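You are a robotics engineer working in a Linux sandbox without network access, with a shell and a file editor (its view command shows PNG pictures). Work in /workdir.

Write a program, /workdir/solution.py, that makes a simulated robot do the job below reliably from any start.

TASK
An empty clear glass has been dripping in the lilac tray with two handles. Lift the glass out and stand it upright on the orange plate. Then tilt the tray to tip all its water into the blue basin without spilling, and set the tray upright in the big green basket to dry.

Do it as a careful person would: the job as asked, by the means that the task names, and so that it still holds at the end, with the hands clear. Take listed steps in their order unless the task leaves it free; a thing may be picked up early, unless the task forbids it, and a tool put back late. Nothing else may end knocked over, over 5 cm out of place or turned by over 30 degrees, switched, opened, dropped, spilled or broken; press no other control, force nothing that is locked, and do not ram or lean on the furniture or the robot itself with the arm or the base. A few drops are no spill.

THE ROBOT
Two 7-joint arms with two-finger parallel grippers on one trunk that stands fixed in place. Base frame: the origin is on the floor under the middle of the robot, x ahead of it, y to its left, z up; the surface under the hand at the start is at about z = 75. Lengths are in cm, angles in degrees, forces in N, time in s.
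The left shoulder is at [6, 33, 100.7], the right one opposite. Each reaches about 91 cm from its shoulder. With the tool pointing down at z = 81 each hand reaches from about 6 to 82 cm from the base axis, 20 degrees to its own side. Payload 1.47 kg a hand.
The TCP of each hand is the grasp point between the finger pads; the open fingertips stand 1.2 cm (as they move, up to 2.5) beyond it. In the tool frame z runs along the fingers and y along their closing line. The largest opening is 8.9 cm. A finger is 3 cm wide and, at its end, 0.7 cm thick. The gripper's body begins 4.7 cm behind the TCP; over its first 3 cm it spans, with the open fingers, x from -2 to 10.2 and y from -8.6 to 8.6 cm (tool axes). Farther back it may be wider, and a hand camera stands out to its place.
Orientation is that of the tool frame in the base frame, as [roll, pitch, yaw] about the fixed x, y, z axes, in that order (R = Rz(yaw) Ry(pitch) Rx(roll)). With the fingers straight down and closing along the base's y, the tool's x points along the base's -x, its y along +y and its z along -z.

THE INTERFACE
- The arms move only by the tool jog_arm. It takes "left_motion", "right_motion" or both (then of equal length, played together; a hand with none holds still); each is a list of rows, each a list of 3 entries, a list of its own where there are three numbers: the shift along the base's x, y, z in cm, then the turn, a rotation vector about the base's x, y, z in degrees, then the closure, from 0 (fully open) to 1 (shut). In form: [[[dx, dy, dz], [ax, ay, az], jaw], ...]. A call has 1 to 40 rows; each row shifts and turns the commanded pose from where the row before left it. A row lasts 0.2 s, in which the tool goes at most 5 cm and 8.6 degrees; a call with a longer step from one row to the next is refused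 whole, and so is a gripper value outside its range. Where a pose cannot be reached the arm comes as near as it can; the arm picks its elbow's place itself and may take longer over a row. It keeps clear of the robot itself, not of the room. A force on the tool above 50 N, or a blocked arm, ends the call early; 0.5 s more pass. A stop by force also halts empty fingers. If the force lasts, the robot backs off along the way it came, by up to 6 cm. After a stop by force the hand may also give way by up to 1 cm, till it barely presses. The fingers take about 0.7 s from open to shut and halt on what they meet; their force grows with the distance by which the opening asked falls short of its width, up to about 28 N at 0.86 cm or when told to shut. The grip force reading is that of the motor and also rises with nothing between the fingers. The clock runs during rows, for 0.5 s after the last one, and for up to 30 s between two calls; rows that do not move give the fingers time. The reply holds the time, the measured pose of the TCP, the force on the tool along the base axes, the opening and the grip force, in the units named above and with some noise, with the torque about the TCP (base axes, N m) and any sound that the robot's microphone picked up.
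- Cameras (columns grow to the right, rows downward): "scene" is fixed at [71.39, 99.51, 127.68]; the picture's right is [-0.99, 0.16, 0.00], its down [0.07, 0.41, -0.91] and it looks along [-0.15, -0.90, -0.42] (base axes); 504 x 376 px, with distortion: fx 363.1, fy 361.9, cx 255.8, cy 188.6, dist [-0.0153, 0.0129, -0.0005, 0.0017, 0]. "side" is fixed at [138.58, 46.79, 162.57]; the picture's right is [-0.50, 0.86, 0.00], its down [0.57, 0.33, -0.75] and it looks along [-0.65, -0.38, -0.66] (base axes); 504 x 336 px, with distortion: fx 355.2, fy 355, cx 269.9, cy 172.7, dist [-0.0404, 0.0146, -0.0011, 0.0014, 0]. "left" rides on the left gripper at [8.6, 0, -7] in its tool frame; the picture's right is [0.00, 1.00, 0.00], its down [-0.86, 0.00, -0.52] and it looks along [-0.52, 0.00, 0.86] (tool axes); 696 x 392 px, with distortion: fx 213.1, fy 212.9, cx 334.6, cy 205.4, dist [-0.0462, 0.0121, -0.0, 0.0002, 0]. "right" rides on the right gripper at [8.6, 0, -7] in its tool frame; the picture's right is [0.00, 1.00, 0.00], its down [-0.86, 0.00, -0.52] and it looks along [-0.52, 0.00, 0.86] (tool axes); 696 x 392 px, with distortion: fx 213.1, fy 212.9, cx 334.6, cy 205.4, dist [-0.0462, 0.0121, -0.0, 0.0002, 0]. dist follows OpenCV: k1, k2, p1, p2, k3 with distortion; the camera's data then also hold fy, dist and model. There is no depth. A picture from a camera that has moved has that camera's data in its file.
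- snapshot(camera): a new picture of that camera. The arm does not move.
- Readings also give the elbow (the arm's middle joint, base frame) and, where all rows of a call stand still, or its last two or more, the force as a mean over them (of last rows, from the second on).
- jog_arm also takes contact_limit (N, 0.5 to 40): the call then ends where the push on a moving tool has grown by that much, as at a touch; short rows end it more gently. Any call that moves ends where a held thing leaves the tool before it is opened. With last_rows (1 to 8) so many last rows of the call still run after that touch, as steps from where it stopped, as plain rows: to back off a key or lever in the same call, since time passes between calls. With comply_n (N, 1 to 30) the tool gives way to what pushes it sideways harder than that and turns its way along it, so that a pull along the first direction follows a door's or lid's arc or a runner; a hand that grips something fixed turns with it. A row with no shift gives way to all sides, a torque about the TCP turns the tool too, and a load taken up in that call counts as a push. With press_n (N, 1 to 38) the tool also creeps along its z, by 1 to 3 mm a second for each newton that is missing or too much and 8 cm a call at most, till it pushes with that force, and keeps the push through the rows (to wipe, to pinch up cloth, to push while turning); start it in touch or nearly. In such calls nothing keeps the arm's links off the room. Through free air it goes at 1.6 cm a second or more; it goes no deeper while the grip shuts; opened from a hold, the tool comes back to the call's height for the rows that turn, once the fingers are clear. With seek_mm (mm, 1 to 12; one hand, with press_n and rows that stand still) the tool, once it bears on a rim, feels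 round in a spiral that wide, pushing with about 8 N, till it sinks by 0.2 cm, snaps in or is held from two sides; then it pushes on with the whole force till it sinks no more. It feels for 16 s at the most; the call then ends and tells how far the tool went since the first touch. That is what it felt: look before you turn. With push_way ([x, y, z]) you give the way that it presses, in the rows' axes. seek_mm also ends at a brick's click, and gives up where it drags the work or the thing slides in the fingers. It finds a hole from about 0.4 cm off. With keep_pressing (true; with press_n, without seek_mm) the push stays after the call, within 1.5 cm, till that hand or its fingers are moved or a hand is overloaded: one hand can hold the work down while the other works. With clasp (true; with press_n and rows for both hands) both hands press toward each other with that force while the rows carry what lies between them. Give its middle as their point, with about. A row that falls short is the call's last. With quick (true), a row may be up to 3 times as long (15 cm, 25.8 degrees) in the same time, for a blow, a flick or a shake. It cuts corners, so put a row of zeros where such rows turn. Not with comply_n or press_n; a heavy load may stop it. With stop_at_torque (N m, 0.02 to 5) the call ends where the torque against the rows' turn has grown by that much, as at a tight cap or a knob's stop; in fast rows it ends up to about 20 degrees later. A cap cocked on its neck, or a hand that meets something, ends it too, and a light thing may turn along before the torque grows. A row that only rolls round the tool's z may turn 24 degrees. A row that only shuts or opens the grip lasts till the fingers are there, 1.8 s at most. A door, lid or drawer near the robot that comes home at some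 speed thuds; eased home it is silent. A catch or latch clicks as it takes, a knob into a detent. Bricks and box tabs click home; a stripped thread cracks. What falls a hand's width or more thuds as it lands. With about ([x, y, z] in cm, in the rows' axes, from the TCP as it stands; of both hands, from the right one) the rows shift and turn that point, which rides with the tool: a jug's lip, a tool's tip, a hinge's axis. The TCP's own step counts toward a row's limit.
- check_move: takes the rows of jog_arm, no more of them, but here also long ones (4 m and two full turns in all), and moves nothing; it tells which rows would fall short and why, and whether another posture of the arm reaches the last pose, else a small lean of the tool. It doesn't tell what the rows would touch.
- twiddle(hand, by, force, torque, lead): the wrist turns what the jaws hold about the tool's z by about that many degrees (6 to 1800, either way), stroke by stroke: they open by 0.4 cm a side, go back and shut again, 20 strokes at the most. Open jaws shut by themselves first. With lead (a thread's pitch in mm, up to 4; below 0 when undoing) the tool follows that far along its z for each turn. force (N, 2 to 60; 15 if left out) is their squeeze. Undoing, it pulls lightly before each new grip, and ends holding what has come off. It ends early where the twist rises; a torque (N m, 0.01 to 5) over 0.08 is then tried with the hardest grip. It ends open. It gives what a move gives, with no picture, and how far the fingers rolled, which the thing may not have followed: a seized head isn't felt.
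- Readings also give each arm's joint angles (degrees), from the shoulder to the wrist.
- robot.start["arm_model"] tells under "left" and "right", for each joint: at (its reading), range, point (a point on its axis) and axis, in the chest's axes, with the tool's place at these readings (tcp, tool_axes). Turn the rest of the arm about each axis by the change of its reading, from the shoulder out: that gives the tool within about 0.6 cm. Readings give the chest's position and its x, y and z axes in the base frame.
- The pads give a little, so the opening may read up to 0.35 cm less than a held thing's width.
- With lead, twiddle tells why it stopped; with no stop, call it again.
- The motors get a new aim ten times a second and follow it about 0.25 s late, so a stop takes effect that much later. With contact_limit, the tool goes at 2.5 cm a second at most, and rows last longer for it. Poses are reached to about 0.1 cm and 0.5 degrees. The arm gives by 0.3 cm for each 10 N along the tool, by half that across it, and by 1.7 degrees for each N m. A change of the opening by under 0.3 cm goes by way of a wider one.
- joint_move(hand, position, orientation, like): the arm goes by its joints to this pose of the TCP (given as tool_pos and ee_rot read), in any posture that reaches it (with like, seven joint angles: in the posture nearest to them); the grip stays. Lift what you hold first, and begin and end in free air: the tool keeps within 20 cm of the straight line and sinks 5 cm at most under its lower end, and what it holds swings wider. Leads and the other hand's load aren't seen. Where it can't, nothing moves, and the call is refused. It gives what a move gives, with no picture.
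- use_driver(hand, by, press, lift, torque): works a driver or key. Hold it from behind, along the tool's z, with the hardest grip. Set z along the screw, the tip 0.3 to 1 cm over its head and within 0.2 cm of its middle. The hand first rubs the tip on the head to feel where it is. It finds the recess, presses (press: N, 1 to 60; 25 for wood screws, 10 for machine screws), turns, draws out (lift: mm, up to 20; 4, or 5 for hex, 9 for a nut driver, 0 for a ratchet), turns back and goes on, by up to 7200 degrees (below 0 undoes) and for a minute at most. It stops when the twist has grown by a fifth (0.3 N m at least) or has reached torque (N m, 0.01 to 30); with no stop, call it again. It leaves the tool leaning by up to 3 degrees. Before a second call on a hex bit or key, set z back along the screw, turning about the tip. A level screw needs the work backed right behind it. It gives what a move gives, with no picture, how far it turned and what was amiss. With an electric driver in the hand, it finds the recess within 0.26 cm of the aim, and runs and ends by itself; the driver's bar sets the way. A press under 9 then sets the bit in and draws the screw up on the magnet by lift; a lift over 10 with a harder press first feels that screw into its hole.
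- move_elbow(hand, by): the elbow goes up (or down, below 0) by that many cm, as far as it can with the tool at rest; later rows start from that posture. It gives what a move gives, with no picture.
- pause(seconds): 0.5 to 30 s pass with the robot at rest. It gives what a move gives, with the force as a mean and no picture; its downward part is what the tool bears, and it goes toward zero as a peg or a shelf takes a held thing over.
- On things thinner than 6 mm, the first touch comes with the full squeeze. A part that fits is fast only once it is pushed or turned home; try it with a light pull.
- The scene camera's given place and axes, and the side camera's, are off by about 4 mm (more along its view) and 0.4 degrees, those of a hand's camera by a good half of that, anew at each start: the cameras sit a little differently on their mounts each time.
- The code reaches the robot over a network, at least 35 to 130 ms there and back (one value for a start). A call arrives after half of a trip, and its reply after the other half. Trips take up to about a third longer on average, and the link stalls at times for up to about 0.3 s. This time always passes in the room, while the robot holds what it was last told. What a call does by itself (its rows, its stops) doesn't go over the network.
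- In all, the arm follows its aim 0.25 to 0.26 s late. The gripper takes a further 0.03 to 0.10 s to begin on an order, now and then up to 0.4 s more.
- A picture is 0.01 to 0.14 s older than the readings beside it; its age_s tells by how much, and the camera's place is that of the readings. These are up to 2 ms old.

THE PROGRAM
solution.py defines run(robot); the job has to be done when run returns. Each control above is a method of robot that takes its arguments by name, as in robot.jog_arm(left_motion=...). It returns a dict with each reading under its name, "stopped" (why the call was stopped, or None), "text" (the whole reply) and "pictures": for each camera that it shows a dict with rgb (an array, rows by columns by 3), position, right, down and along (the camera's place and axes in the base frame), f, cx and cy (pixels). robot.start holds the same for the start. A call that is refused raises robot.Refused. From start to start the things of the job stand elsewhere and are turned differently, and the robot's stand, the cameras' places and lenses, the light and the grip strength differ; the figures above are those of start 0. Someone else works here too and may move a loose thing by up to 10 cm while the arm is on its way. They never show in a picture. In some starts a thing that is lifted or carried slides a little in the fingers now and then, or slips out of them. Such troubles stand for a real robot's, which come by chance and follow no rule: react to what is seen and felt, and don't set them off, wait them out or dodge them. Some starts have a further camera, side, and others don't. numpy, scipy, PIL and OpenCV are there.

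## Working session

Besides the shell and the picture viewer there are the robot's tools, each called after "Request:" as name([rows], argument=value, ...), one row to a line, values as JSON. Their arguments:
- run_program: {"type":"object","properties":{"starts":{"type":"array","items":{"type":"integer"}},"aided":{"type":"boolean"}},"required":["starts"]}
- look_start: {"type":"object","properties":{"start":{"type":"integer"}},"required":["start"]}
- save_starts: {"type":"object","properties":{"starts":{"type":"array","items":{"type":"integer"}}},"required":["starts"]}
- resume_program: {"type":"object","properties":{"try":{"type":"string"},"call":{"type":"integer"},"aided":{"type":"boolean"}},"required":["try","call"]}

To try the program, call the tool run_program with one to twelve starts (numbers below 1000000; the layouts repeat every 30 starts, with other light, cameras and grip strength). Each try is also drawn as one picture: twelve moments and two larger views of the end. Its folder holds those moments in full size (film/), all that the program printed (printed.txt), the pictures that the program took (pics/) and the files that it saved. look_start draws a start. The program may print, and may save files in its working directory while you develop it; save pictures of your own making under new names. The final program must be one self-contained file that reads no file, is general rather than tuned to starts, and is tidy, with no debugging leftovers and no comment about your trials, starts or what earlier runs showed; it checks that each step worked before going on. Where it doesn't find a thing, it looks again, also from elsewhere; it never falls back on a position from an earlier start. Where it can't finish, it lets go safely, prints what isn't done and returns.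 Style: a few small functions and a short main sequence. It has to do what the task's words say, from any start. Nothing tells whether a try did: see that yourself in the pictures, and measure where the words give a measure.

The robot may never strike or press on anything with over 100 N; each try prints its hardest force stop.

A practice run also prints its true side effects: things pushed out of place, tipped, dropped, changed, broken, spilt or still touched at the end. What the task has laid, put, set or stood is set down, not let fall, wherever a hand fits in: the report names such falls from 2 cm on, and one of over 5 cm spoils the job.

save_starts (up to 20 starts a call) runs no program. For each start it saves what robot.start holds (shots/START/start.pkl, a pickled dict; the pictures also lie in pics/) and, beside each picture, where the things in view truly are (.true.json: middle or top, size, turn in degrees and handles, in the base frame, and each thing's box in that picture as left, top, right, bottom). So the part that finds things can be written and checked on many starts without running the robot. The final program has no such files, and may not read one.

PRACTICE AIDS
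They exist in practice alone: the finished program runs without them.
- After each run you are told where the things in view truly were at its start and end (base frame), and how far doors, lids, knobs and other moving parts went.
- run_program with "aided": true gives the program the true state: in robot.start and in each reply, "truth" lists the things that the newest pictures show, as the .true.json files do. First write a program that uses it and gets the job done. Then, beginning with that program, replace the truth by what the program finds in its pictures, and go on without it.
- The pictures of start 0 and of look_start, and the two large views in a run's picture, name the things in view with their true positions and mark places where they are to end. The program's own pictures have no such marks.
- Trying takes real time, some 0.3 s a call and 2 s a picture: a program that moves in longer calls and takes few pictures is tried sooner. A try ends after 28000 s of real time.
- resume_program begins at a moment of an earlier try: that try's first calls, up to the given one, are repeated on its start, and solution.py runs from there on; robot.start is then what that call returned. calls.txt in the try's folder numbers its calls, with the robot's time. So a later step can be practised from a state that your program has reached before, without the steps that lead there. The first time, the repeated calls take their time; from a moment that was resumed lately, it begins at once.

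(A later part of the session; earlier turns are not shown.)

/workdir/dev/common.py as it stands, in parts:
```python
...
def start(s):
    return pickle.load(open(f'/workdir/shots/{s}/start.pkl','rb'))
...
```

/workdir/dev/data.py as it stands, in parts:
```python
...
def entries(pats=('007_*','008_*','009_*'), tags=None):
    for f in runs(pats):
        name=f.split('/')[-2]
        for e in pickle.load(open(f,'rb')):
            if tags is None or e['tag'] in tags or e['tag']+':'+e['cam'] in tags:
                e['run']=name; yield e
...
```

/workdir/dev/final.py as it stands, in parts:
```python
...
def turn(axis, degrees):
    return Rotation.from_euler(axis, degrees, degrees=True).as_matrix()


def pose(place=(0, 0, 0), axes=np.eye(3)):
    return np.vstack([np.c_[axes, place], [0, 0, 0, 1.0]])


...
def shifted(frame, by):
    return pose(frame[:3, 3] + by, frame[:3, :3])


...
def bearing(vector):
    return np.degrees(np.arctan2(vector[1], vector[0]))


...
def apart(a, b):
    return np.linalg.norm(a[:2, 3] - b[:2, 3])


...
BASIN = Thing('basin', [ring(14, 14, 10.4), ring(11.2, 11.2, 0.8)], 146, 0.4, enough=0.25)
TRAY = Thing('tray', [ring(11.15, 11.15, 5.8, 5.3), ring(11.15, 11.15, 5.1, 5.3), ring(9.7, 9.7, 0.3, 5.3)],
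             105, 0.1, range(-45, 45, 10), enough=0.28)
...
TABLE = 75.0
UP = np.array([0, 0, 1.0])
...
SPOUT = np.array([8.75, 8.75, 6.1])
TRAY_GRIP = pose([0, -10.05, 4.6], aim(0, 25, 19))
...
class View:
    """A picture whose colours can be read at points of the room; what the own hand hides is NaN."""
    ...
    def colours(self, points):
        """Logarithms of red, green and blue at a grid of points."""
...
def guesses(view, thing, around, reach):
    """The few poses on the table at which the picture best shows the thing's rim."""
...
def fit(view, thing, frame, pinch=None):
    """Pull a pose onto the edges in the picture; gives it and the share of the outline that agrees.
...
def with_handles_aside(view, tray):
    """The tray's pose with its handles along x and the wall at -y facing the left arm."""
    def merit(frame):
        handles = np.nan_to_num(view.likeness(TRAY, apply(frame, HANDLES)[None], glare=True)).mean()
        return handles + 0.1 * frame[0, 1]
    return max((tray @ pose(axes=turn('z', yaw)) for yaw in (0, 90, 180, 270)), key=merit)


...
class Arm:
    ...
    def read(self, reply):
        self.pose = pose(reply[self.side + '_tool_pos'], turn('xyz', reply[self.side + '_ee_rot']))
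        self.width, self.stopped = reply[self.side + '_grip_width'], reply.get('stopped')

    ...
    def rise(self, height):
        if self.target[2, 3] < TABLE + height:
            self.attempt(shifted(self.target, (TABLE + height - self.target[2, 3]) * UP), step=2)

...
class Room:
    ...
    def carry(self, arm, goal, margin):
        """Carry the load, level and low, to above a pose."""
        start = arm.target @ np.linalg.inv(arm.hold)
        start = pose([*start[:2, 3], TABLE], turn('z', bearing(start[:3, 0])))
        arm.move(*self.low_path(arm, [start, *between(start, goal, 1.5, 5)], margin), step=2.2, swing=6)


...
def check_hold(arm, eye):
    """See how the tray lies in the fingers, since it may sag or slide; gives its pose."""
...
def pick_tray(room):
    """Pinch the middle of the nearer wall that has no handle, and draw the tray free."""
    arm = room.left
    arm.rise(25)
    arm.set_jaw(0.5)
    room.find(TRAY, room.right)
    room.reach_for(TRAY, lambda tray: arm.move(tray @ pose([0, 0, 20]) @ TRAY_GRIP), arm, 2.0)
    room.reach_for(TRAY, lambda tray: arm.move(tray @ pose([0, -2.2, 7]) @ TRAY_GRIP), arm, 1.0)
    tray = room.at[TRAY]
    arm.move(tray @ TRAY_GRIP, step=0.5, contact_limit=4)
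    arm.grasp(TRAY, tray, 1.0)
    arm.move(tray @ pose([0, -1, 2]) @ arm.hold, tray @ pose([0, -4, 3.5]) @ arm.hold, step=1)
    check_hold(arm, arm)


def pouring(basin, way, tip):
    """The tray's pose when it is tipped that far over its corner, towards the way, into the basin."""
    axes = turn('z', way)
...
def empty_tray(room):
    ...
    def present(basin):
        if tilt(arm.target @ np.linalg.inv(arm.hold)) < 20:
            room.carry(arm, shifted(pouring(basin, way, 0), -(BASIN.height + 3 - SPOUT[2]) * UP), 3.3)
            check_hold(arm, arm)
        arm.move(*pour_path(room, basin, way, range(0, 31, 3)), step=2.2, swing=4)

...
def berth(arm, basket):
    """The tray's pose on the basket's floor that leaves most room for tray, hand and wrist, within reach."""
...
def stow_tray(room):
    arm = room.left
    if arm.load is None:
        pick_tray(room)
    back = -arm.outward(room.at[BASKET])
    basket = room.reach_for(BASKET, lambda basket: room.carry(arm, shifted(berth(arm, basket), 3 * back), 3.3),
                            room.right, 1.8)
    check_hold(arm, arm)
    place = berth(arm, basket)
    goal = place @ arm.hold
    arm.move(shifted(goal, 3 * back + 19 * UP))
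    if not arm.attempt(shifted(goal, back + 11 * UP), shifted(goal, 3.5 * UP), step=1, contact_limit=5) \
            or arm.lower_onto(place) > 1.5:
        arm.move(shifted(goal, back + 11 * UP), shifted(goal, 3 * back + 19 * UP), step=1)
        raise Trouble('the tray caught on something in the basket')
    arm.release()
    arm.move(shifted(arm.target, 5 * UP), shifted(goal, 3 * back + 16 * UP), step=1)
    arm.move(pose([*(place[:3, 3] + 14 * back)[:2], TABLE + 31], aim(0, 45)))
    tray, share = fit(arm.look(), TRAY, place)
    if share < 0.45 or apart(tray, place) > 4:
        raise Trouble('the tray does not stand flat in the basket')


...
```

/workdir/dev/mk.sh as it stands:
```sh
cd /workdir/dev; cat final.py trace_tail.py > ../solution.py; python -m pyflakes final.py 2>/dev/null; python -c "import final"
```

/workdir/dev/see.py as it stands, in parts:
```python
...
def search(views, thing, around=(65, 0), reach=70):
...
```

View /workdir/dev/v/m1.png

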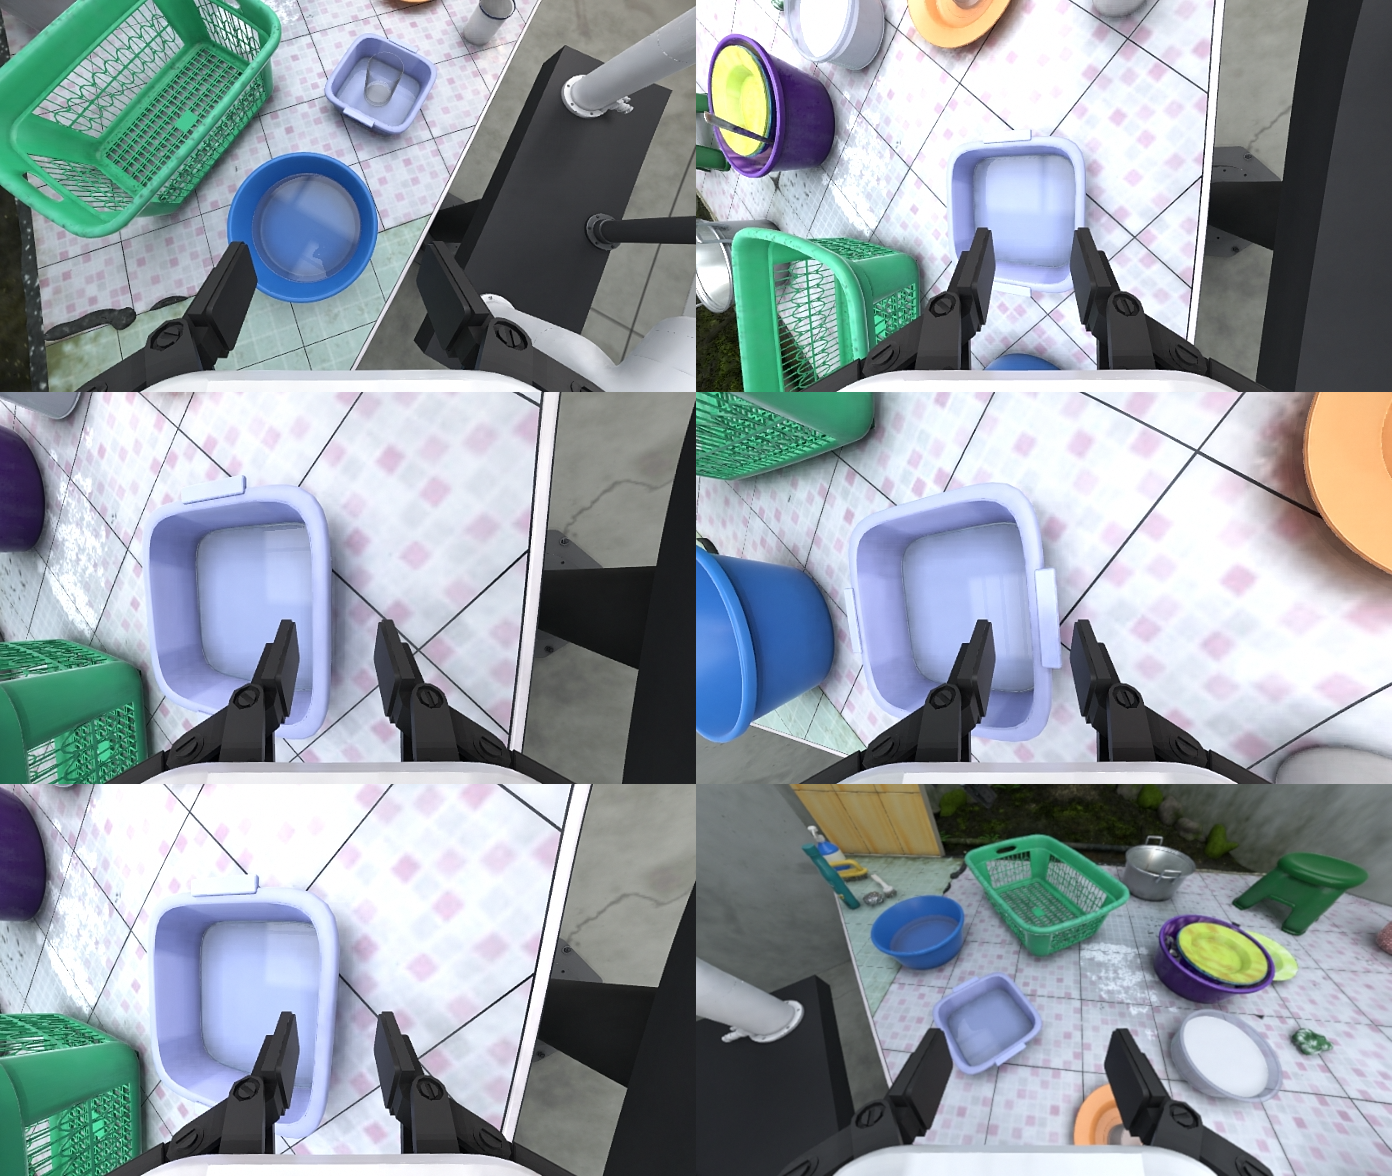

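```bash
cd /workdir/runs; for s in 35 38; do echo == $s; grep -v ^FIT 013_start$s/trace.txt | grep ' l ' | cut -c1-260 | tail -18; done; echo == 36;  grep ' l ' 013_start36/trace.txt | cut -c1-200 | tail -52 | grep -v survey; echo == 37; grep ' l ' 013_start37/trace.txt | grep -v survey| cut -c1-200 
```

```text
== 35
 49.0 l empty_tray/pick_tray/reach_for 1 [42.05 -2.79 86.61] F [0.6, 1.2, -0.6] w 4.47 q [31, 5, 18, 142, 43, 3, -88] 
 53.2 l empty_tray/pick_tray 15 [44.49 -2.81 79.47] F [-0.1, -0.8, 0.6] w 4.47 q [13, 24, 38, 135, 57, -10, -109] 
 54.3 l empty_tray/pick_tray/grasp/set_jaw 1 [44.54 -2.76 79.64] F [0.8, 1.0, 3.3] w 1.33 q [13, 24, 38, 135, 57, -10, -109] 
 56.5 l empty_tray/pick_tray 7 [40.46 -2.68 83.03] F [-0.3, 0.5, -2.2] w 1.33 q [19, 12, 35, 142, 58, -5, -103] 
 62.8 l empty_tray/reach_for/present/carry 28 [45.07  8.67 93.09] F [-0.3, -0.3, -1.5] w 1.33 q [32, 49, 27, 67, 137, -95, -82] 
 65.9 l empty_tray/reach_for/present 11 [ 45.37  10.64 102.21] F [-0.4, -0.2, -2.7] w 1.33 q [19, 28, 23, 72, 163, -83, -102] 
 72.0 l empty_tray 26 [ 46.89  31.6  109.31] F [1.0, 0.1, -1.2] w 1.33 q [-68, 78, 108, 84, 165, -79, -117] 
 75.6 l empty_tray 0 [ 46.96  31.66 109.29] F [0.5, -0.7, -1.5] w 1.33 q [-68, 78, 108, 84, 165, -79, -117] 
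 79.7 l empty_tray 16 [45.65  7.96 93.17] F [-0.4, 0.0, -1.2] w 1.33 q [44, 53, 4, 57, 150, -95, -93] 
 82.0 l stow_tray/reach_for/carry 30 [50.71  7.81 93.13] F [-0.5, -0.9, -0.9] w 1.33 q [51, 66, -31, 34, 174, -95, -119]  left hand out of reach, approached as far as the arm can: row 6 (row 6: joint 5, 6 at its end (1 is at the shoulder); sh
 83.5 l stow_tray/reach_for/carry 26 [50.68  7.95 93.04] F [0.3, 0.0, -0.2] w 1.33 q [50, 66, -30, 35, 174, -95, -119]  left hand out of reach, approached as far as the arm can: row 2 (row 2: joint 5, 6 at its end (1 is at the shoulder); sh
 84.9 l stow_tray/reach_for/carry 26 [51.02  8.01 93.09] F [0.3, -0.2, -0.9] w 1.33 q [50, 66, -30, 34, 173, -95, -120]  left hand out of reach, approached as far as the arm can: row 2 (row 2: joint 5, 6 at its end (1 is at the shoulder); sh
 86.3 l stow_tray/reach_for/carry 26 [51.5   8.08 93.08] F [-0.5, 0.0, -1.1] w 1.33 q [50, 66, -30, 33, 173, -94, -121]  left hand out of reach, approached as far as the arm can: row 2 (row 2: joint 5, 6 at its end (1 is at the shoulder); sh
 92.1 l let_go/carry 26 [44.08 -2.85 94.46] F [-0.1, -0.5, -0.7] w 1.33 q [-22, 35, 88, 116, 113, -41, -176] 
100.7 l let_go/lower_onto 40 [44.2  -2.79 84.42] F [-0.3, -0.8, -1.6] w 1.33 q [-11, 33, 70, 130, 83, -29, -143] 
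104.6 l let_go/lower_onto 26 [44.17 -2.74 80.93] F [0.5, -0.1, -0.2] w 1.33 q [-9, 40, 67, 134, 66, -34, -131] stopped in row 16 (left hand): the force on the tool changed by as much as was asked; the 
105.5 l let_go/release/set_jaw 1 [44.22 -2.79 80.92] F [0.4, 0.4, -0.5] w 2.87 q [-9, 40, 67, 134, 68, -34, -132] 
109.1 l let_go/rise 13 [ 44.15  -2.73 104.97] F [0.1, -0.2, 0.3] w 2.87 q [39, -14, 4, 133, 10, 26, -61] 
== 38
 45.6 l empty_tray/pick_tray/reach_for 13 [44.31 -2.76 99.32] F [0.2, 0.0, 0.5] w 4.49 q [36, -8, 6, 134, 17, 24, -65] 
 47.6 l empty_tray/pick_tray/reach_for 4 [42.13 -2.75 86.33] F [0.0, -0.1, -0.8] w 4.49 q [39, 6, 10, 142, 42, 2, -86] 
 51.8 l empty_tray/pick_tray 15 [44.32 -2.72 79.42] F [0.2, 0.8, 0.6] w 4.49 q [15, 24, 37, 134, 62, -11, -111] 
 53.0 l empty_tray/pick_tray/grasp/set_jaw 1 [44.34 -2.72 79.48] F [1.0, -1.1, 2.1] w 1.4 q [15, 24, 36, 134, 62, -11, -111] 
 55.7 l empty_tray/pick_tray 7 [40.31 -2.88 82.97] F [0.2, -0.9, -2.0] w 1.36 q [26, 11, 29, 141, 62, -6, -102] 
 63.1 l empty_tray/reach_for/present/carry 29 [49.69 11.91 92.75] F [-0.8, 0.3, -2.3] w 1.36 q [43, 58, -13, 47, 164, -94, -100] 
 66.1 l empty_tray/reach_for/present 11 [ 49.65  13.83 101.74] F [1.1, 0.5, -2.3] w 1.36 q [17, 32, 16, 66, 168, -82, -105] 
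 72.2 l empty_tray 26 [ 48.92  35.6  109.  ] F [-0.1, 0.5, -1.5] w 1.36 q [-69, 80, 107, 78, 166, -81, -116] 
 75.9 l empty_tray 0 [ 48.93  35.63 108.96] F [0.1, -0.7, -0.7] w 1.36 q [-69, 80, 106, 78, 166, -81, -117] 
 79.9 l empty_tray 16 [49.32 12.42 92.85] F [0.2, 0.5, 1.0] w 1.36 q [30, 53, 20, 58, 140, -94, -87] 
 82.3 l stow_tray/reach_for/carry 33 [55.74 13.18 92.65] F [-0.3, 0.9, -1.2] w 1.36 q [36, 68, -4, 27, 152, -96, -115]  left hand out of reach, approached as far as the arm can: row 7 (row 7: joint 6 at its end (1 is at the shoulder); short
 83.8 l stow_tray/reach_for/carry 28 [56.62 13.51 92.92] F [1.1, 0.1, -2.1] w 1.36 q [35, 68, -3, 26, 151, -95, -118]  left hand out of reach, approached as far as the arm can: row 3 (row 3: joint 6 at its end (1 is at the shoulder); short
 85.4 l stow_tray/reach_for/carry 27 [56.68 13.63 92.83] F [-0.4, 1.5, -1.4] w 1.36 q [35, 68, -2, 25, 151, -95, -118]  left hand out of reach, approached as far as the arm can: row 2 (row 2: joint 6 at its end (1 is at the shoulder); short
 87.0 l stow_tray/reach_for/carry 27 [56.85 13.66 92.89] F [-0.2, -0.5, -0.3] w 1.36 q [34, 68, -1, 25, 149, -95, -119]  left hand out of reach, approached as far as the arm can: row 2 (row 2: joint 6 at its end (1 is at the shoulder); short
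 92.7 l let_go/carry 25 [44.41 -2.72 82.44] F [-0.6, 0.9, -0.5] w 1.36 q [15, 24, 40, 122, 114, -15, -163] 
 96.2 l let_go/lower_onto 20 [44.41 -2.53 79.52] F [0.6, 0.5, 1.0] w 1.36 q [41, 22, 10, 124, 116, -4, -159] stopped in row 14 (left hand): the force on the tool changed by as much as was asked; the 
 97.2 l let_go/release/set_jaw 1 [44.4  -2.53 79.51] F [0.4, 0.3, 0.7] w 2.85 q [41, 22, 10, 124, 116, -4, -159] 
100.7 l let_go/rise 13 [ 44.56  -2.63 104.98] F [-0.3, -0.3, 0.1] w 2.85 q [52, -13, -10, 130, 4, 31, -53] 
== 36
 41.5 l empty_tray/pick_tray/set_jaw 1 [ 70.49  35.67 114.05] F [0.8, -0.1, -0.2] w 4.52 q [23, 4, -26, 105, 8, 27, -8] 
 45.4 l empty_tray/pick_tray/reach_for 14 [44.92 -2.83 99.51] F [0.5, 0.0, 0.7] w 4.52 q [52, -7, -10, 132, 12, 26, -62] 
 47.4 l empty_tray/pick_tray/reach_for 4 [42.3  -2.55 86.39] F [0.0, -0.3, 0.6] w 4.52 q [54, 5, -4, 141, 48, 4, -91] 
 51.4 l empty_tray/pick_tray 15 [44.39 -2.63 79.57] F [-0.4, 0.3, 0.0] w 4.52 q [44, 20, 6, 130, 87, 1, -131] 
 52.6 l empty_tray/pick_tray/grasp/set_jaw 1 [44.5  -2.63 79.64] F [0.3, 0.1, 1.9] w 1.35 q [44, 20, 6, 130, 87, 1, -132] 
 55.3 l empty_tray/pick_tray 7 [40.41 -2.64 83.1 ] F [0.2, -0.3, -2.4] w 1.35 q [50, 10, 4, 139, 72, 0, -112] 
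 62.6 l empty_tray/reach_for/present/carry 28 [45.83  9.01 93.  ] F [1.0, -0.9, -1.8] w 1.35 q [109, 66, -93, 105, 34, 84, 44] 
 65.6 l empty_tray/reach_for/present 11 [ 45.78  10.73 101.84] F [-0.1, 0.2, -2.3] w 1.35 q [114, 48, -109, 112, 43, 85, 34] 
 71.7 l empty_tray 26 [ 47.2   32.36 109.01] F [0.6, 0.1, -1.1] w 1.35 q [105, -6, -134, 114, 57, 105, 5] 
 75.3 l empty_tray 0 [ 47.19  32.36 108.99] F [0.4, 0.1, -1.4] w 1.35 q [105, -6, -135, 114, 57, 105, 5] 
 80.0 l empty_tray 16 [46.12  9.14 93.15] F [-0.5, -0.1, -0.3] w 1.35 q [109, 65, -92, 106, 33, 83, 45] 
 88.9 l stow_tray/reach_for/carry 39 [82.27 33.58 99.18] F [0.8, 0.2, -1.0] w 1.35 q [12, 48, -34, 57, 53, 63, -105] 
 91.8 l stow_tray 1 [81.27 33.65 99.31] F [0.2, 0.0, -0.7] w 1.35 q [13, 46, -34, 61, 54, 63, -107] 
 98.8 l stow_tray 17 [84.15 33.71 83.75] F [-0.7, -1.2, -1.5] w 1.35 q [9, 61, -28, 58, 60, 51, -114] 
102.7 l stow_tray/lower_onto 22 [84.23 33.72 80.44] F [-0.2, -0.3, 0.2] w 1.35 q [9, 64, -26, 58, 61, 48, -116] stopped in row 17 (left hand): the force on the tool changed by as much as was asked; th
103.7 l stow_tray/release/set_jaw 1 [84.22 33.73 80.44] F [0.9, 0.0, 0.3] w 2.89 q [9, 64, -26, 58, 61, 48, -116] 
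107.7 l stow_tray 17 [81.36 33.48 96.36] F [0.2, -0.1, 0.2] w 2.89 q [13, 46, -32, 65, 54, 58, -109] 
110.6 l stow_tray 11 [ 79.92  35.57 106.12] F [0.4, -0.2, 1.1] w 2.89 q [38, 35, -53, 86, 54, 32, -34] 
111.8 l stow_tray/pick_tray/set_jaw 1 [ 79.92  35.57 106.13] F [0.2, -0.3, -0.2] w 4.49 q [38, 35, -53, 86, 53, 32, -34] 
115.0 l stow_tray/pick_tray/reach_for 10 [85.59 34.26 99.51] F [-0.3, -0.5, -0.3] w 4.49 q [3, 62, -31, 30, 50, 70, -87] 
116.6 l stow_tray/pick_tray/reach_for 2 [84.75 33.46 99.66] F [-0.4, -0.1, -0.3] w 4.49 q [-1, 66, -29, 22, 51, 76, -92] 
118.8 l stow_tray/pick_tray/reach_for 4 [82.5  32.8  86.87] F [-0.2, -0.7, -0.2] w 4.49 q [12, 56, -29, 63, 58, 53, -111] 
120.1 l stow_tray/pick_tray/reach_for 1 [80.23 33.7  86.9 ] F [-0.4, 0.7, -0.7] w 4.49 q [14, 51, -31, 72, 60, 52, -116] 
124.1 l stow_tray/pick_tray 15 [82.25 34.61 79.61] F [0.7, -1.0, 0.6] w 4.49 q [10, 61, -27, 63, 62, 49, -118] 
125.3 l stow_tray/pick_tray/grasp/set_jaw 1 [82.21 34.64 79.54] F [-0.6, 0.4, 0.0] w 1.19 q [9, 62, -27, 63, 62, 49, -117] 
127.3 l stow_tray/pick_tray 7 [78.39 33.58 83.07] F [-0.3, -0.3, -0.5] w 1.19 q [15, 50, -30, 79, 63, 47, -121] 
130.5 l stow_tray/reach_for/carry 10 [80.2  33.45 99.14] F [0.5, 0.2, 0.7] w 1.19 q [14, 45, -34, 63, 52, 64, -106] 
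132.7 l stow_tray/reach_for/carry 2 [80.24 33.52 99.11] F [-0.7, -0.5, -1.2] w 1.19 q [14, 45, -34, 63, 52, 64, -106] 
134.8 l let_go/carry 3 [82.22 34.6  99.09] F [-0.3, 0.0, -1.2] w 1.19 q [8, 51, -33, 52, 53, 67, -103] 
143.5 l let_go/lower_onto 40 [82.16 34.66 89.05] F [0.2, 0.6, -0.7] w 1.24 q [11, 54, -31, 62, 58, 57, -112] 
152.6 l let_go/lower_onto 40 [82.33 34.69 79.34] F [1.0, -0.2, 0.5] w 1.24 q [9, 62, -26, 63, 62, 48, -118] stopped in row 40 (left hand): the force on the tool changed by as much as was asked; the 
153.6 l let_go/release/set_jaw 1 [82.32 34.69 79.32] F [-0.7, 0.1, -0.5] w 2.81 q [9, 62, -26, 63, 62, 48, -118] 
156.9 l let_go/rise 13 [ 82.17  34.69 104.8 ] F [0.5, 0.7, -0.4] w 2.81 q [2, 52, -28, 38, 48, 75, -96] 
FIT 12 l empty_tray/pick_tray/reach_for/spot tray n 0.68 [54.7  -2.74 75.  ] yaw 0 tilt 0.0 err [-0.3   0.26  0.  ] tilt 0
FIT 13 l empty_tray/pick_tray/reach_for/spot tray n 0.67 [54.65 -2.75 75.  ] yaw -0 tilt 0.0 err [-0.35  0.25 -0.  ] tilt 0
FIT 14 l empty_tray/pick_tray/check_hold tray n 0.48 [50.12 -2.85 78.  ] yaw -91 tilt 2.7 err [-0.04  0.15 -0.  ] tilt 3
FIT 15 l empty_tray/reach_for/present/check_hold tray n 0.49 [39.21 16.31 88.33] yaw 42 tilt 0.8 err [-0.08 -0.25  0.13] tilt 1
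FIT 19 l stow_tray/check_hold tray n 0.46 [91.78 36.22 94.52] yaw -74 tilt 0.8 err [-0.2   0.29  0.12] tilt 0
FIT 20 l stow_tray tray n 0.42 [93.96 35.74 75.7 ] yaw -75 tilt 0.0 err [-0.64 -0.36 -0.  ] tilt 0
FIT 22 l stow_tray/pick_tray/reach_for/spot tray n 0.65 [94.64 36.14 75.  ] yaw 15 tilt 0.0 err [ 0.04  0.04 -0.7 ] tilt 0
FIT 23 l stow_tray/pick_tray/reach_for/spot tray n 0.62 [94.58 36.33 75.  ] yaw 16 tilt 0.0 err [-0.02  0.23 -0.7 ] tilt 0
FIT 24 l stow_tray/pick_tray/reach_for/spot tray n 0.44 [92.29 37.15 75.  ] yaw 15 tilt 0.0 err [ 0.59  0.15 -0.7 ] tilt 0
FIT 25 l stow_tray/pick_tray/reach_for/spot tray n 0.44 [92.14 37.3  75.  ] yaw -75 tilt 0.0 err [ 0.44  0.3  -0.7 ] tilt 0
FIT 26 l stow_tray/pick_tray/check_hold tray n 0.14 [88.64 35.05 79.16] yaw -80 tilt 4.5 err [ 0.32 -0.34 -1.14] tilt 6
FIT 28 l stow_tray/check_hold tray n 0.13 [90.53 34.99 95.49] yaw -80 tilt 5.7 err [ 0.23 -0.32 -0.93] tilt 6
FIT 30 l stow_tray/check_hold tray n 0.19 [90.67 35.34 95.93] yaw -80 tilt 7.6 err [ 0.28 -0.17 -0.5 ] tilt 6
== 37
 41.5 l empty_tray/pick_tray/set_jaw 1 [ 68.49  22.53 113.88] F [0.0, 0.7, -0.6] w 4.42 q [7, 1, 4, 107, -16, 28, 22] 
 45.2 l empty_tray/pick_tray/reach_for 13 [44.89 -2.91 99.68] F [-0.1, 0.8, -0.7] w 4.42 q [36, -7, 6, 132, 17, 26, -66] 
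 47.1 l empty_tray/pick_tray/reach_for 4 [42.89 -3.14 86.44] F [0.2, 0.1, 0.1] w 4.42 q [37, 7, 11, 140, 40, 3, -86] 
 50.7 l empty_tray/pick_tray 35 [46.5  -0.25 84.39] F [-0.5, -0.1, -0.3] w 4.42 q [21, 12, 16, 131, 53, 22, -131] stopped in row 12 (left hand): the force on the tool changed by as much as was asked; 
 52.9 l empty_tray/pick_tray/rise 8 [ 46.47  -0.31 100.02] F [-0.2, -0.2, -0.9] w 4.42 q [20, -4, 13, 124, 35, 43, -109] 
 53.8 l empty_tray/pick_tray/set_jaw 1 [ 46.47  -0.34 100.  ] F [0.3, 0.4, 0.9] w 4.42 q [20, -4, 13, 124, 35, 43, -110] 
 55.6 l empty_tray/pick_tray/reach_for 4 [44.83 -3.14 99.56] F [0.6, -0.2, 0.2] w 4.42 q [20, -7, 22, 132, 21, 27, -68] 
 57.8 l empty_tray/pick_tray/reach_for 4 [42.53 -3.39 86.5 ] F [-0.7, -0.4, 0.5] w 4.42 q [23, 7, 25, 142, 29, 2, -75] 
 61.9 l empty_tray/pick_tray 15 [44.89 -3.27 79.59] F [-0.2, 0.1, 0.6] w 4.42 q [17, 22, 29, 138, 28, -9, -81] 
 63.1 l empty_tray/pick_tray/grasp/set_jaw 1 [44.9  -3.26 79.57] F [0.3, 0.6, 0.0] w 1.37 q [17, 22, 29, 138, 28, -9, -81] 
 65.2 l empty_tray/pick_tray 7 [40.87 -3.31 83.07] F [0.9, -0.1, -2.7] w 1.37 q [18, 12, 32, 144, 31, -6, -76] 
 72.0 l empty_tray/reach_for/present/carry 30 [54.57 19.02 92.85] F [0.2, 0.1, -2.3] w 1.37 q [88, 66, -90, 99, 35, 82, 42] 
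 75.1 l empty_tray/reach_for/present 11 [ 54.3   20.68 101.94] F [-0.3, -0.2, -3.1] w 1.37 q [91, 46, -101, 105, 44, 83, 33] 
 81.3 l empty_tray 26 [ 50.17  42.29 109.13] F [-0.5, 0.2, -1.1] w 1.37 q [86, -16, -122, 109, 54, 97, 10] 
 85.0 l empty_tray 0 [ 50.16  42.29 109.12] F [-0.3, 0.0, -1.2] w 1.37 q [86, -16, -122, 109, 54, 97, 10] 
 89.2 l empty_tray 16 [54.17 19.27 92.96] F [-0.3, -0.5, -1.7] w 1.37 q [89, 66, -90, 100, 35, 82, 42] 
 95.5 l stow_tray/reach_for/carry 26 [79.46 10.73 99.13] F [-0.5, 0.4, -0.4] w 1.37 q [50, 62, -65, 53, 39, 61, -13] 
 97.8 l stow_tray 1 [79.59 10.71 99.4 ] F [0.7, -0.7, 0.5] w 1.37 q [48, 62, -65, 51, 38, 63, -13] 
104.8 l stow_tray 17 [82.51 10.28 83.92] F [-0.3, 0.0, -1.5] w 1.37 q [43, 77, -59, 46, 42, 51, -9] 
108.9 l stow_tray/lower_onto 22 [82.48 10.17 80.39] F [-0.6, -0.2, 0.0] w 1.37 q [44, 80, -58, 47, 42, 47, -8] stopped in row 17 (left hand): the force on the tool changed by as much as was asked; the
109.9 l stow_tray/release/set_jaw 1 [82.45 10.26 80.36] F [0.8, 0.3, -0.3] w 2.88 q [43, 79, -58, 48, 42, 47, -8] 
114.1 l stow_tray 17 [79.57 10.81 96.26] F [-0.3, 0.4, 0.6] w 2.88 q [50, 63, -63, 55, 38, 58, -13] 
115.9 l stow_tray 5 [ 71.38  22.65 105.83] F [-0.1, 1.0, 0.0] w 2.88 q [77, 32, -76, 107, 51, 25, -23] 
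FIT 12 l empty_tray/pick_tray/reach_for/spot tray n 0.61 [55.09 -3.21 75.  ] yaw 1 tilt 0.0 err [ 0.09 -0.21  0.  ] tilt 0
FIT 13 l empty_tray/pick_tray/reach_for/spot tray n 0.65 [55.07 -3.09 75.  ] yaw 0 tilt 0.0 err [ 0.07 -0.09 -0.  ] tilt 0
FIT 15 l empty_tray/pick_tray/reach_for/spot tray n 0.63 [54.96 -3.19 75.  ] yaw 1 tilt 0.0 err [ 0.06 -0.19  0.  ] tilt 0
FIT 16 l empty_tray/pick_tray/reach_for/spot tray n 0.63 [55.01 -3.1  75.  ] yaw 1 tilt 0.0 err [ 0.11 -0.1  -0.  ] tilt 0
FIT 17 l empty_tray/pick_tray/check_hold tray n 0.56 [50.78 -3.15 78.22] yaw -89 tilt 1.5 err [ 0.05 -0.03  0.02] tilt 2
FIT 18 l empty_tray/reach_for/present/check_hold tray n 0.47 [46.37 24.98 88.32] yaw 54 tilt 0.4 err [-0.01  0.17  0.12] tilt 0
FIT 22 l stow_tray/check_hold tray n 0.56 [82.09 20.5  94.43] yaw -15 tilt 0.3 err [0.09 0.02 0.03] tilt 1
FIT 23 l stow_tray tray n 0.57 [85.38 20.66 75.7 ] yaw -19 tilt 0.0 err [0.18 0.16 0.  ] tilt 0
```

```bash
cd /workdir/dev; cat data.py | head -40; cat > px.py <<'EOF'
import sys, pickle, numpy as np, cv2
import final as F
np.set_printoptions(precision=3, suppress=True, linewidth=200)
L = pickle.load(open('/workdir/runs/013_start30/log.pkl', 'rb'))
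S = pickle.load(open('/workdir/shots/30/start.pkl', 'rb'))
w = F.View(S['pictures']['left']).white; print('white', w - w[1], np.exp(w) - 12)
for k in (1, 16, 17, 19):
    e = L[k]; v = F.View(e['pic'], w); print(k, 'own white', F.View(e['pic']).white - F.View(e['pic']).white[1])
    for name, (x, y) in dict(far=(1, 0), near=(-1, 0)).items():
        ds = np.arange(9, 13.1, 0.4)
        P = np.array([55, -3, 80.8]) + np.outer(ds, [x, y, 0]) + [0, -4, 0]
        print(name, [(np.exp(c) - 12).round().astype(int).tolist() for c in np.nan_to_num(v.colours(P[None])[0])])
EOF
python px.py
```

```text
from common import *
def runs(pats=('007_*','008_*','009_*')):
    out=[]
    for p in pats:
        out+=sorted(glob.glob(f'/workdir/runs/{p}/log.pkl'), key=lambda f:int(f.split('start')[1].split('/')[0]))
    return out
def entries(pats=('007_*','008_*','009_*'), tags=None):
    for f in runs(pats):
        name=f.split('/')[-2]
        for e in pickle.load(open(f,'rb')):
            if tags is None or e['tag'] in tags or e['tag']+':'+e['cam'] in tags:
                e['run']=name; yield e
def starts():
    for s in range(40):
        st=start(s); T=truth(s)
        for c,p in st['pictures'].items():
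            yield dict(run='s%d'%s, tag='start', cam=c, pic=p, truth=T)
white [-0.025  0.     0.066] [211.584 217.349 233.052]
1 own white [-0.019  0.     0.056]
far [[102, 112, 163], [117, 126, 178], [136, 145, 197], [168, 178, 224], [202, 212, 251], [201, 211, 247], [208, 217, 243], [227, 235, 248], [232, 238, 247], [232, 236, 247], [231, 231, 244]]
near [[107, 117, 168], [140, 150, 201], [189, 200, 243], [204, 214, 253], [194, 201, 238], [200, 202, 229], [214, 214, 232], [216, 219, 235], [217, 222, 235], [216, 221, 234], [218, 223, 235]]
16 own white [-0.02   0.     0.072]
far [[158, 169, 230], [163, 173, 234], [177, 188, 239], [228, 239, 253], [237, 249, 254], [240, 248, 253], [252, 254, 255], [255, 255, 255], [254, 255, 255], [253, 255, 255], [253, 254, 255]]
near [[182, 195, 236], [176, 190, 228], [171, 184, 224], [221, 234, 255], [219, 231, 255], [186, 195, 235], [156, 159, 183], [164, 161, 183], [186, 179, 203], [202, 193, 218], [209, 202, 225]]
17 own white [-0.03   0.     0.053]
far [[147, 155, 210], [150, 159, 215], [157, 167, 223], [184, 195, 241], [215, 226, 255], [215, 227, 253], [231, 238, 254], [232, 227, 244], [224, 210, 233], [225, 211, 234], [234, 229, 245]]
near [[182, 197, 240], [178, 192, 235], [180, 192, 237], [204, 215, 255], [205, 216, 255], [170, 181, 231], [110, 116, 148], [36, 39, 51], [105, 110, 130], [139, 143, 165], [151, 151, 175]]
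19 own white [-0.029  0.     0.073]
far [[160, 170, 230], [164, 174, 234], [171, 181, 239], [209, 221, 252], [231, 243, 254], [237, 248, 253], [251, 255, 255], [254, 255, 255], [254, 254, 255], [251, 250, 254], [253, 254, 255]]
near [[199, 214, 255], [192, 207, 253], [191, 205, 250], [213, 225, 255], [215, 226, 255], [187, 198, 247], [114, 120, 152], [107, 113, 132], [49, 53, 67], [144, 142, 166], [172, 165, 192]]
```

```bash
cd /workdir/dev; cat common.py | head -60; python - <<'EOF'
from data import *
import collections
c = collections.Counter((e['tag'], e['cam']) for e in entries(('007_*','008_*','009_*','013_*')))
for k, v in c.items(): print(k, v)
e = next(entries(('013_*',)))
print(e['truth'].keys(), e['truth']['deep tray'])
EOF
```

```text
import json, pickle, glob, os, numpy as np
def truth(s):
    T={}
    for f in glob.glob(f'/workdir/shots/{s}/pics/*.true.json'):
        for t in json.load(open(f))['things']:
            T[t['name']]=t
    return T
def start(s):
    return pickle.load(open(f'/workdir/shots/{s}/start.pkl','rb'))
import cv2
def pic(run, n):
    f=glob.glob(f'/workdir/runs/{run}*/pics/{n}.png')[0]
    d=json.load(open(f[:-4]+'.json'))
    for k in ('position','right','down','along','dist'): d[k]=np.array(d[k],float)
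    d['rgb']=cv2.imread(f)[...,::-1].copy()
    return d
def project(c, P):
    d=np.asarray(P,float)-c['position']
    z=d@c['along']; x=d@c['right']/z; y=d@c['down']/z
    k1,k2,p1,p2,k3=c['dist']; r=x*x+y*y
    g=1+k1*r+k2*r*r+k3*r**3
    u=c['f']*(x*g+2*p1*x*y+p2*(r+2*x*x))+c['cx']; v=c['fy']*(y*g+p1*(r+2*y*y)+2*p2*x*y)+c['cy']
    bad=(z<=0)|(r>6)
    return np.stack([np.where(bad,-1e4,u),np.where(bad,-1e4,v)],-1)
def plane(c, o, a, b, ra, rb, res, grid=1):
    A=np.arange(ra[0],ra[1],res); B=np.arange(rb[0],rb[1],res)
    P=np.array(o,float)+A[None,:,None]*np.array(a,float)+B[:,None,None]*np.array(b,float)
    uv=project(c,P).astype(np.float32)
    im=cv2.remap(c['rgb'],uv[...,0],uv[...,1],cv2.INTER_CUBIC)
    if grid:
        ov=im.copy()
        for t in range(int(np.ceil(ra[0]/grid)),int(ra[1]/grid)+1):
            x=int(round((t*grid-ra[0])/res)); cv2.line(ov,(x,0),(x,im.shape[0]),(255,0,0) if t%5==0 else (0,0,0),1)
        for t in range(int(np.ceil(rb[0]/grid)),int(rb[1]/grid)+1):
            y=int(round((t*grid-rb[0])/res)); cv2.line(ov,(0,y),(im.shape[1],y),(255,0,0) if t%5==0 else (0,0,0),1)
        im=cv2.addWeighted(im,.75,ov,.25,0)
    return im
('park', 'left') 25
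('over', 'right') 27
('near', 'right') 27
('down', 'right') 27
('lift', 'right') 25
('plate', 'right') 25
('plate2', 'right') 13
('set', 'right') 25
('stood', 'right') 25
('watch', 'right') 25
('basket', 'left') 25
('tray', 'left') 26
('tray2', 'left') 26
('held', 'left') 25
('held', 'right') 25
('held', 'scene') 1
('basin', 'left') 25
('basin', 'right') 25
('basin', 'scene') 25
('poured', 'left') 1
('poured', 'right') 25
('poured', 'scene') 1
('above', 'left') 25
('above', 'right') 25
('above', 'scene') 1
('in', 'left') 25
('down', 'left') 25
('out', 'left') 25
('done', 'left') 25
('start', 'scene') 24
('start', 'right') 24
('start', 'left') 24
('start', 'side') 24
('lost', 'right') 4
('lost', 'left') 1
('survey/find', 'right') 10
('survey/find', 'left') 30
('survey/reach_for', 'left') 10
('stand_glass/pick_glass/find', 'right') 11
('stand_glass/pick_glass/find_glass', 'right') 12
('stand_glass/pick_glass', 'right') 11
('stand_glass/reach_for', 'right') 12
('stand_glass/find_glass', 'right') 10
('stand_glass', 'right') 10
('empty_tray/pick_tray/find', 'right') 14
('empty_tray/pick_tray/reach_for', 'left') 37
('empty_tray/pick_tray/check_hold', 'left') 9
('empty_tray/reach_for/present/check_hold', 'left') 9
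('empty_tray/reach_for', 'right') 9
('empty_tray/check_hold', 'right') 9
('stow_tray/reach_for', 'right') 9
('stow_tray/check_hold', 'left') 9
('stow_tray', 'left') 7
('stow_tray/pick_tray/find', 'right') 1
('stow_tray/pick_tray/reach_for', 'left') 4
('stow_tray/pick_tray/check_hold', 'left') 1
dict_keys(['tumbler', 'deep plate', 'deep tray', 'rinsing basin', 'basket', 'enamel mug']) {'name': 'deep tray', 'centre': [55.0, -3.0, 78.1], 'size': [22.2, 24.2, 6.2], 'yaw': 0.0, 'tilt': 0, 'foot_top_z': [75.0, 81.1]}
```

```bash
cd /workdir/dev; cat evheld.py | head -60
```

```text
from evsee import *
def aim(heading, lean, roll=0.0): return turn('z', heading) @ turn('x', roll) @ turn('y', -lean) @ np.diag([1.0, -1.0, -1.0])
hold=pose([0,-10.05,4.6],aim(0,25,19))
E={}
for e in views(tags=['held','basin:left','basin:right','above','in','poured']): E.setdefault((e['run'],e['tag']),{})[e['cam']]=e
R={}
for (run,tag),d in E.items():
    for cams in (['left'],['right']):
        if not all(c in d for c in cams) or (cams==['right'] and tag!='poured'): continue
        e=d[cams[0]]; t=e['truth']['deep tray']; T0=e['poses']['left']@np.linalg.inv(hold); st=np.array([float(sys.argv[1])]*3+[float(sys.argv[2])]*3)
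        if tag=='done': T0=pose(np.array(t['centre'])+[1,-1,-3.1],turn('z',t['yaw']+5))
        T,n,q,_=refine([d[c]['view'] for c in cams],TRAY,T0,st,(0,-10.4,5.4))
        R.setdefault((tag,*cams),[]).append([*(apply(T,[0,0,3.1])-t['centre']),np.degrees(np.arccos(T[2,2]))-t['tilt'],t['tilt'],n,q,np.linalg.norm(apply(T0,[0,0,3.1])-t['centre'])])
np.set_printoptions(precision=2,suppress=True,linewidth=200)
for k,v in R.items():
    v=np.array(v); print(*k,len(v),'mean',v[:,:4].mean(0),'sd',v[:,:4].std(0),'max',abs(v[:,:5]).max(0),'n',v[:,5].min().round(2),v[:,5].mean().round(2),'q',v[:,6].min().round(2),'open-loop',v[:,7].max().round(1))
```

```bash
cd /workdir/dev; cp final.py final_v1.py; python - <<'EOF'
s = open('final.py').read()
def rep(a, b):
    global s
    assert s.count(a) == 1, a
    s = s.replace(a, b)
rep("""        tries = guesses(view, thing, (65, 0), 70) + [self.at[thing]] * (thing in self.at) if thing in self.at \\
            else guesses(view, thing, (65, 0), 70)
        frame, share = max((fit(view, thing, guess) for guess in tries), key=lambda result: result[1])
        if share >= thing.enough:
            self.at[thing] = with_handles_aside(view, frame) if thing is TRAY else frame
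""", """        known = self.at.get(thing)
        tries = guesses(view, thing, (65, 0), 70) + ([] if known is None else [known])
        frame, share = max((fit(view, thing, guess) for guess in tries), key=lambda result: result[1])
        if share >= thing.enough:
            if thing is TRAY:
                frame = with_handles_aside(view, frame) if known is None else \\
                    max((frame @ pose(axes=turn('z', yaw)) for yaw in (0, 90, 180, 270)), key=lambda f: f[:3, 0] @ known[:3, 0])
            self.at[thing] = frame
""")
rep("start = pose([*start[:2, 3], TABLE], turn('z', bearing(start[:3, 0])))", "start = pose(start[:3, 3], turn('z', bearing(start[:3, 0])))")
rep("""    check_hold(arm, arm)


def pouring""", """    check_hold(arm, arm)
    arm.rise(18.3)


def pouring""")
rep("room.carry(arm, shifted(pouring(basin, way, 0), -(BASIN.height + 3 - SPOUT[2]) * UP), 3.3)", "room.carry(arm, shifted(pouring(basin, way, 0), 6.4 * UP), 3.3)")
rep("shifted(berth(arm, basket), 3 * back), 3.3)", "shifted(berth(arm, basket), 3 * back + 19 * UP), 3.3)")
rep("if share < 0.45 or apart(tray, place) > 4:", "if share < TRAY.enough or apart(tray, place) > 4:")
rep("[0, -2.2, 7]) @ TRAY_GRIP), arm, 1.0)", "[0, -2.2, 7]) @ TRAY_GRIP), arm, 1.8)")
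open('final.py', 'w').write(s)
EOF
bash mk.sh
cat > summ.py <<'EOF'
import sys, glob, re
for d in sorted(sum([glob.glob(f'/workdir/runs/{p}_start*') for p in sys.argv[1:]], []), key=lambda d: int(d.split('start')[1])):
    L = open(d + '/trace.txt').read().split('\n')
    q = lambda pat, i=-1: ([re.search(r'q (\[.*?\])', l).group(1).replace(' ', '') for l in L if re.search(pat, l) and ' q [' in l] or ['-'])[i]
    n = lambda pat: ','.join(re.search(r' n (\S+)', l).group(1)[1:] for l in L if l.startswith('FIT') and re.search(pat, l))
    print(d.split('/')[-1], 'grip', q(r'pick_tray/grasp'), 'basin', q('present/carry'), 'basket', q('stow_tray/lower'), '| near', n(r' l .*pick_tray/reach_for'), 'held', n('check_hold'), 'end', n(r'stow_tray tray'))
EOF
```

```text
(no output)
```

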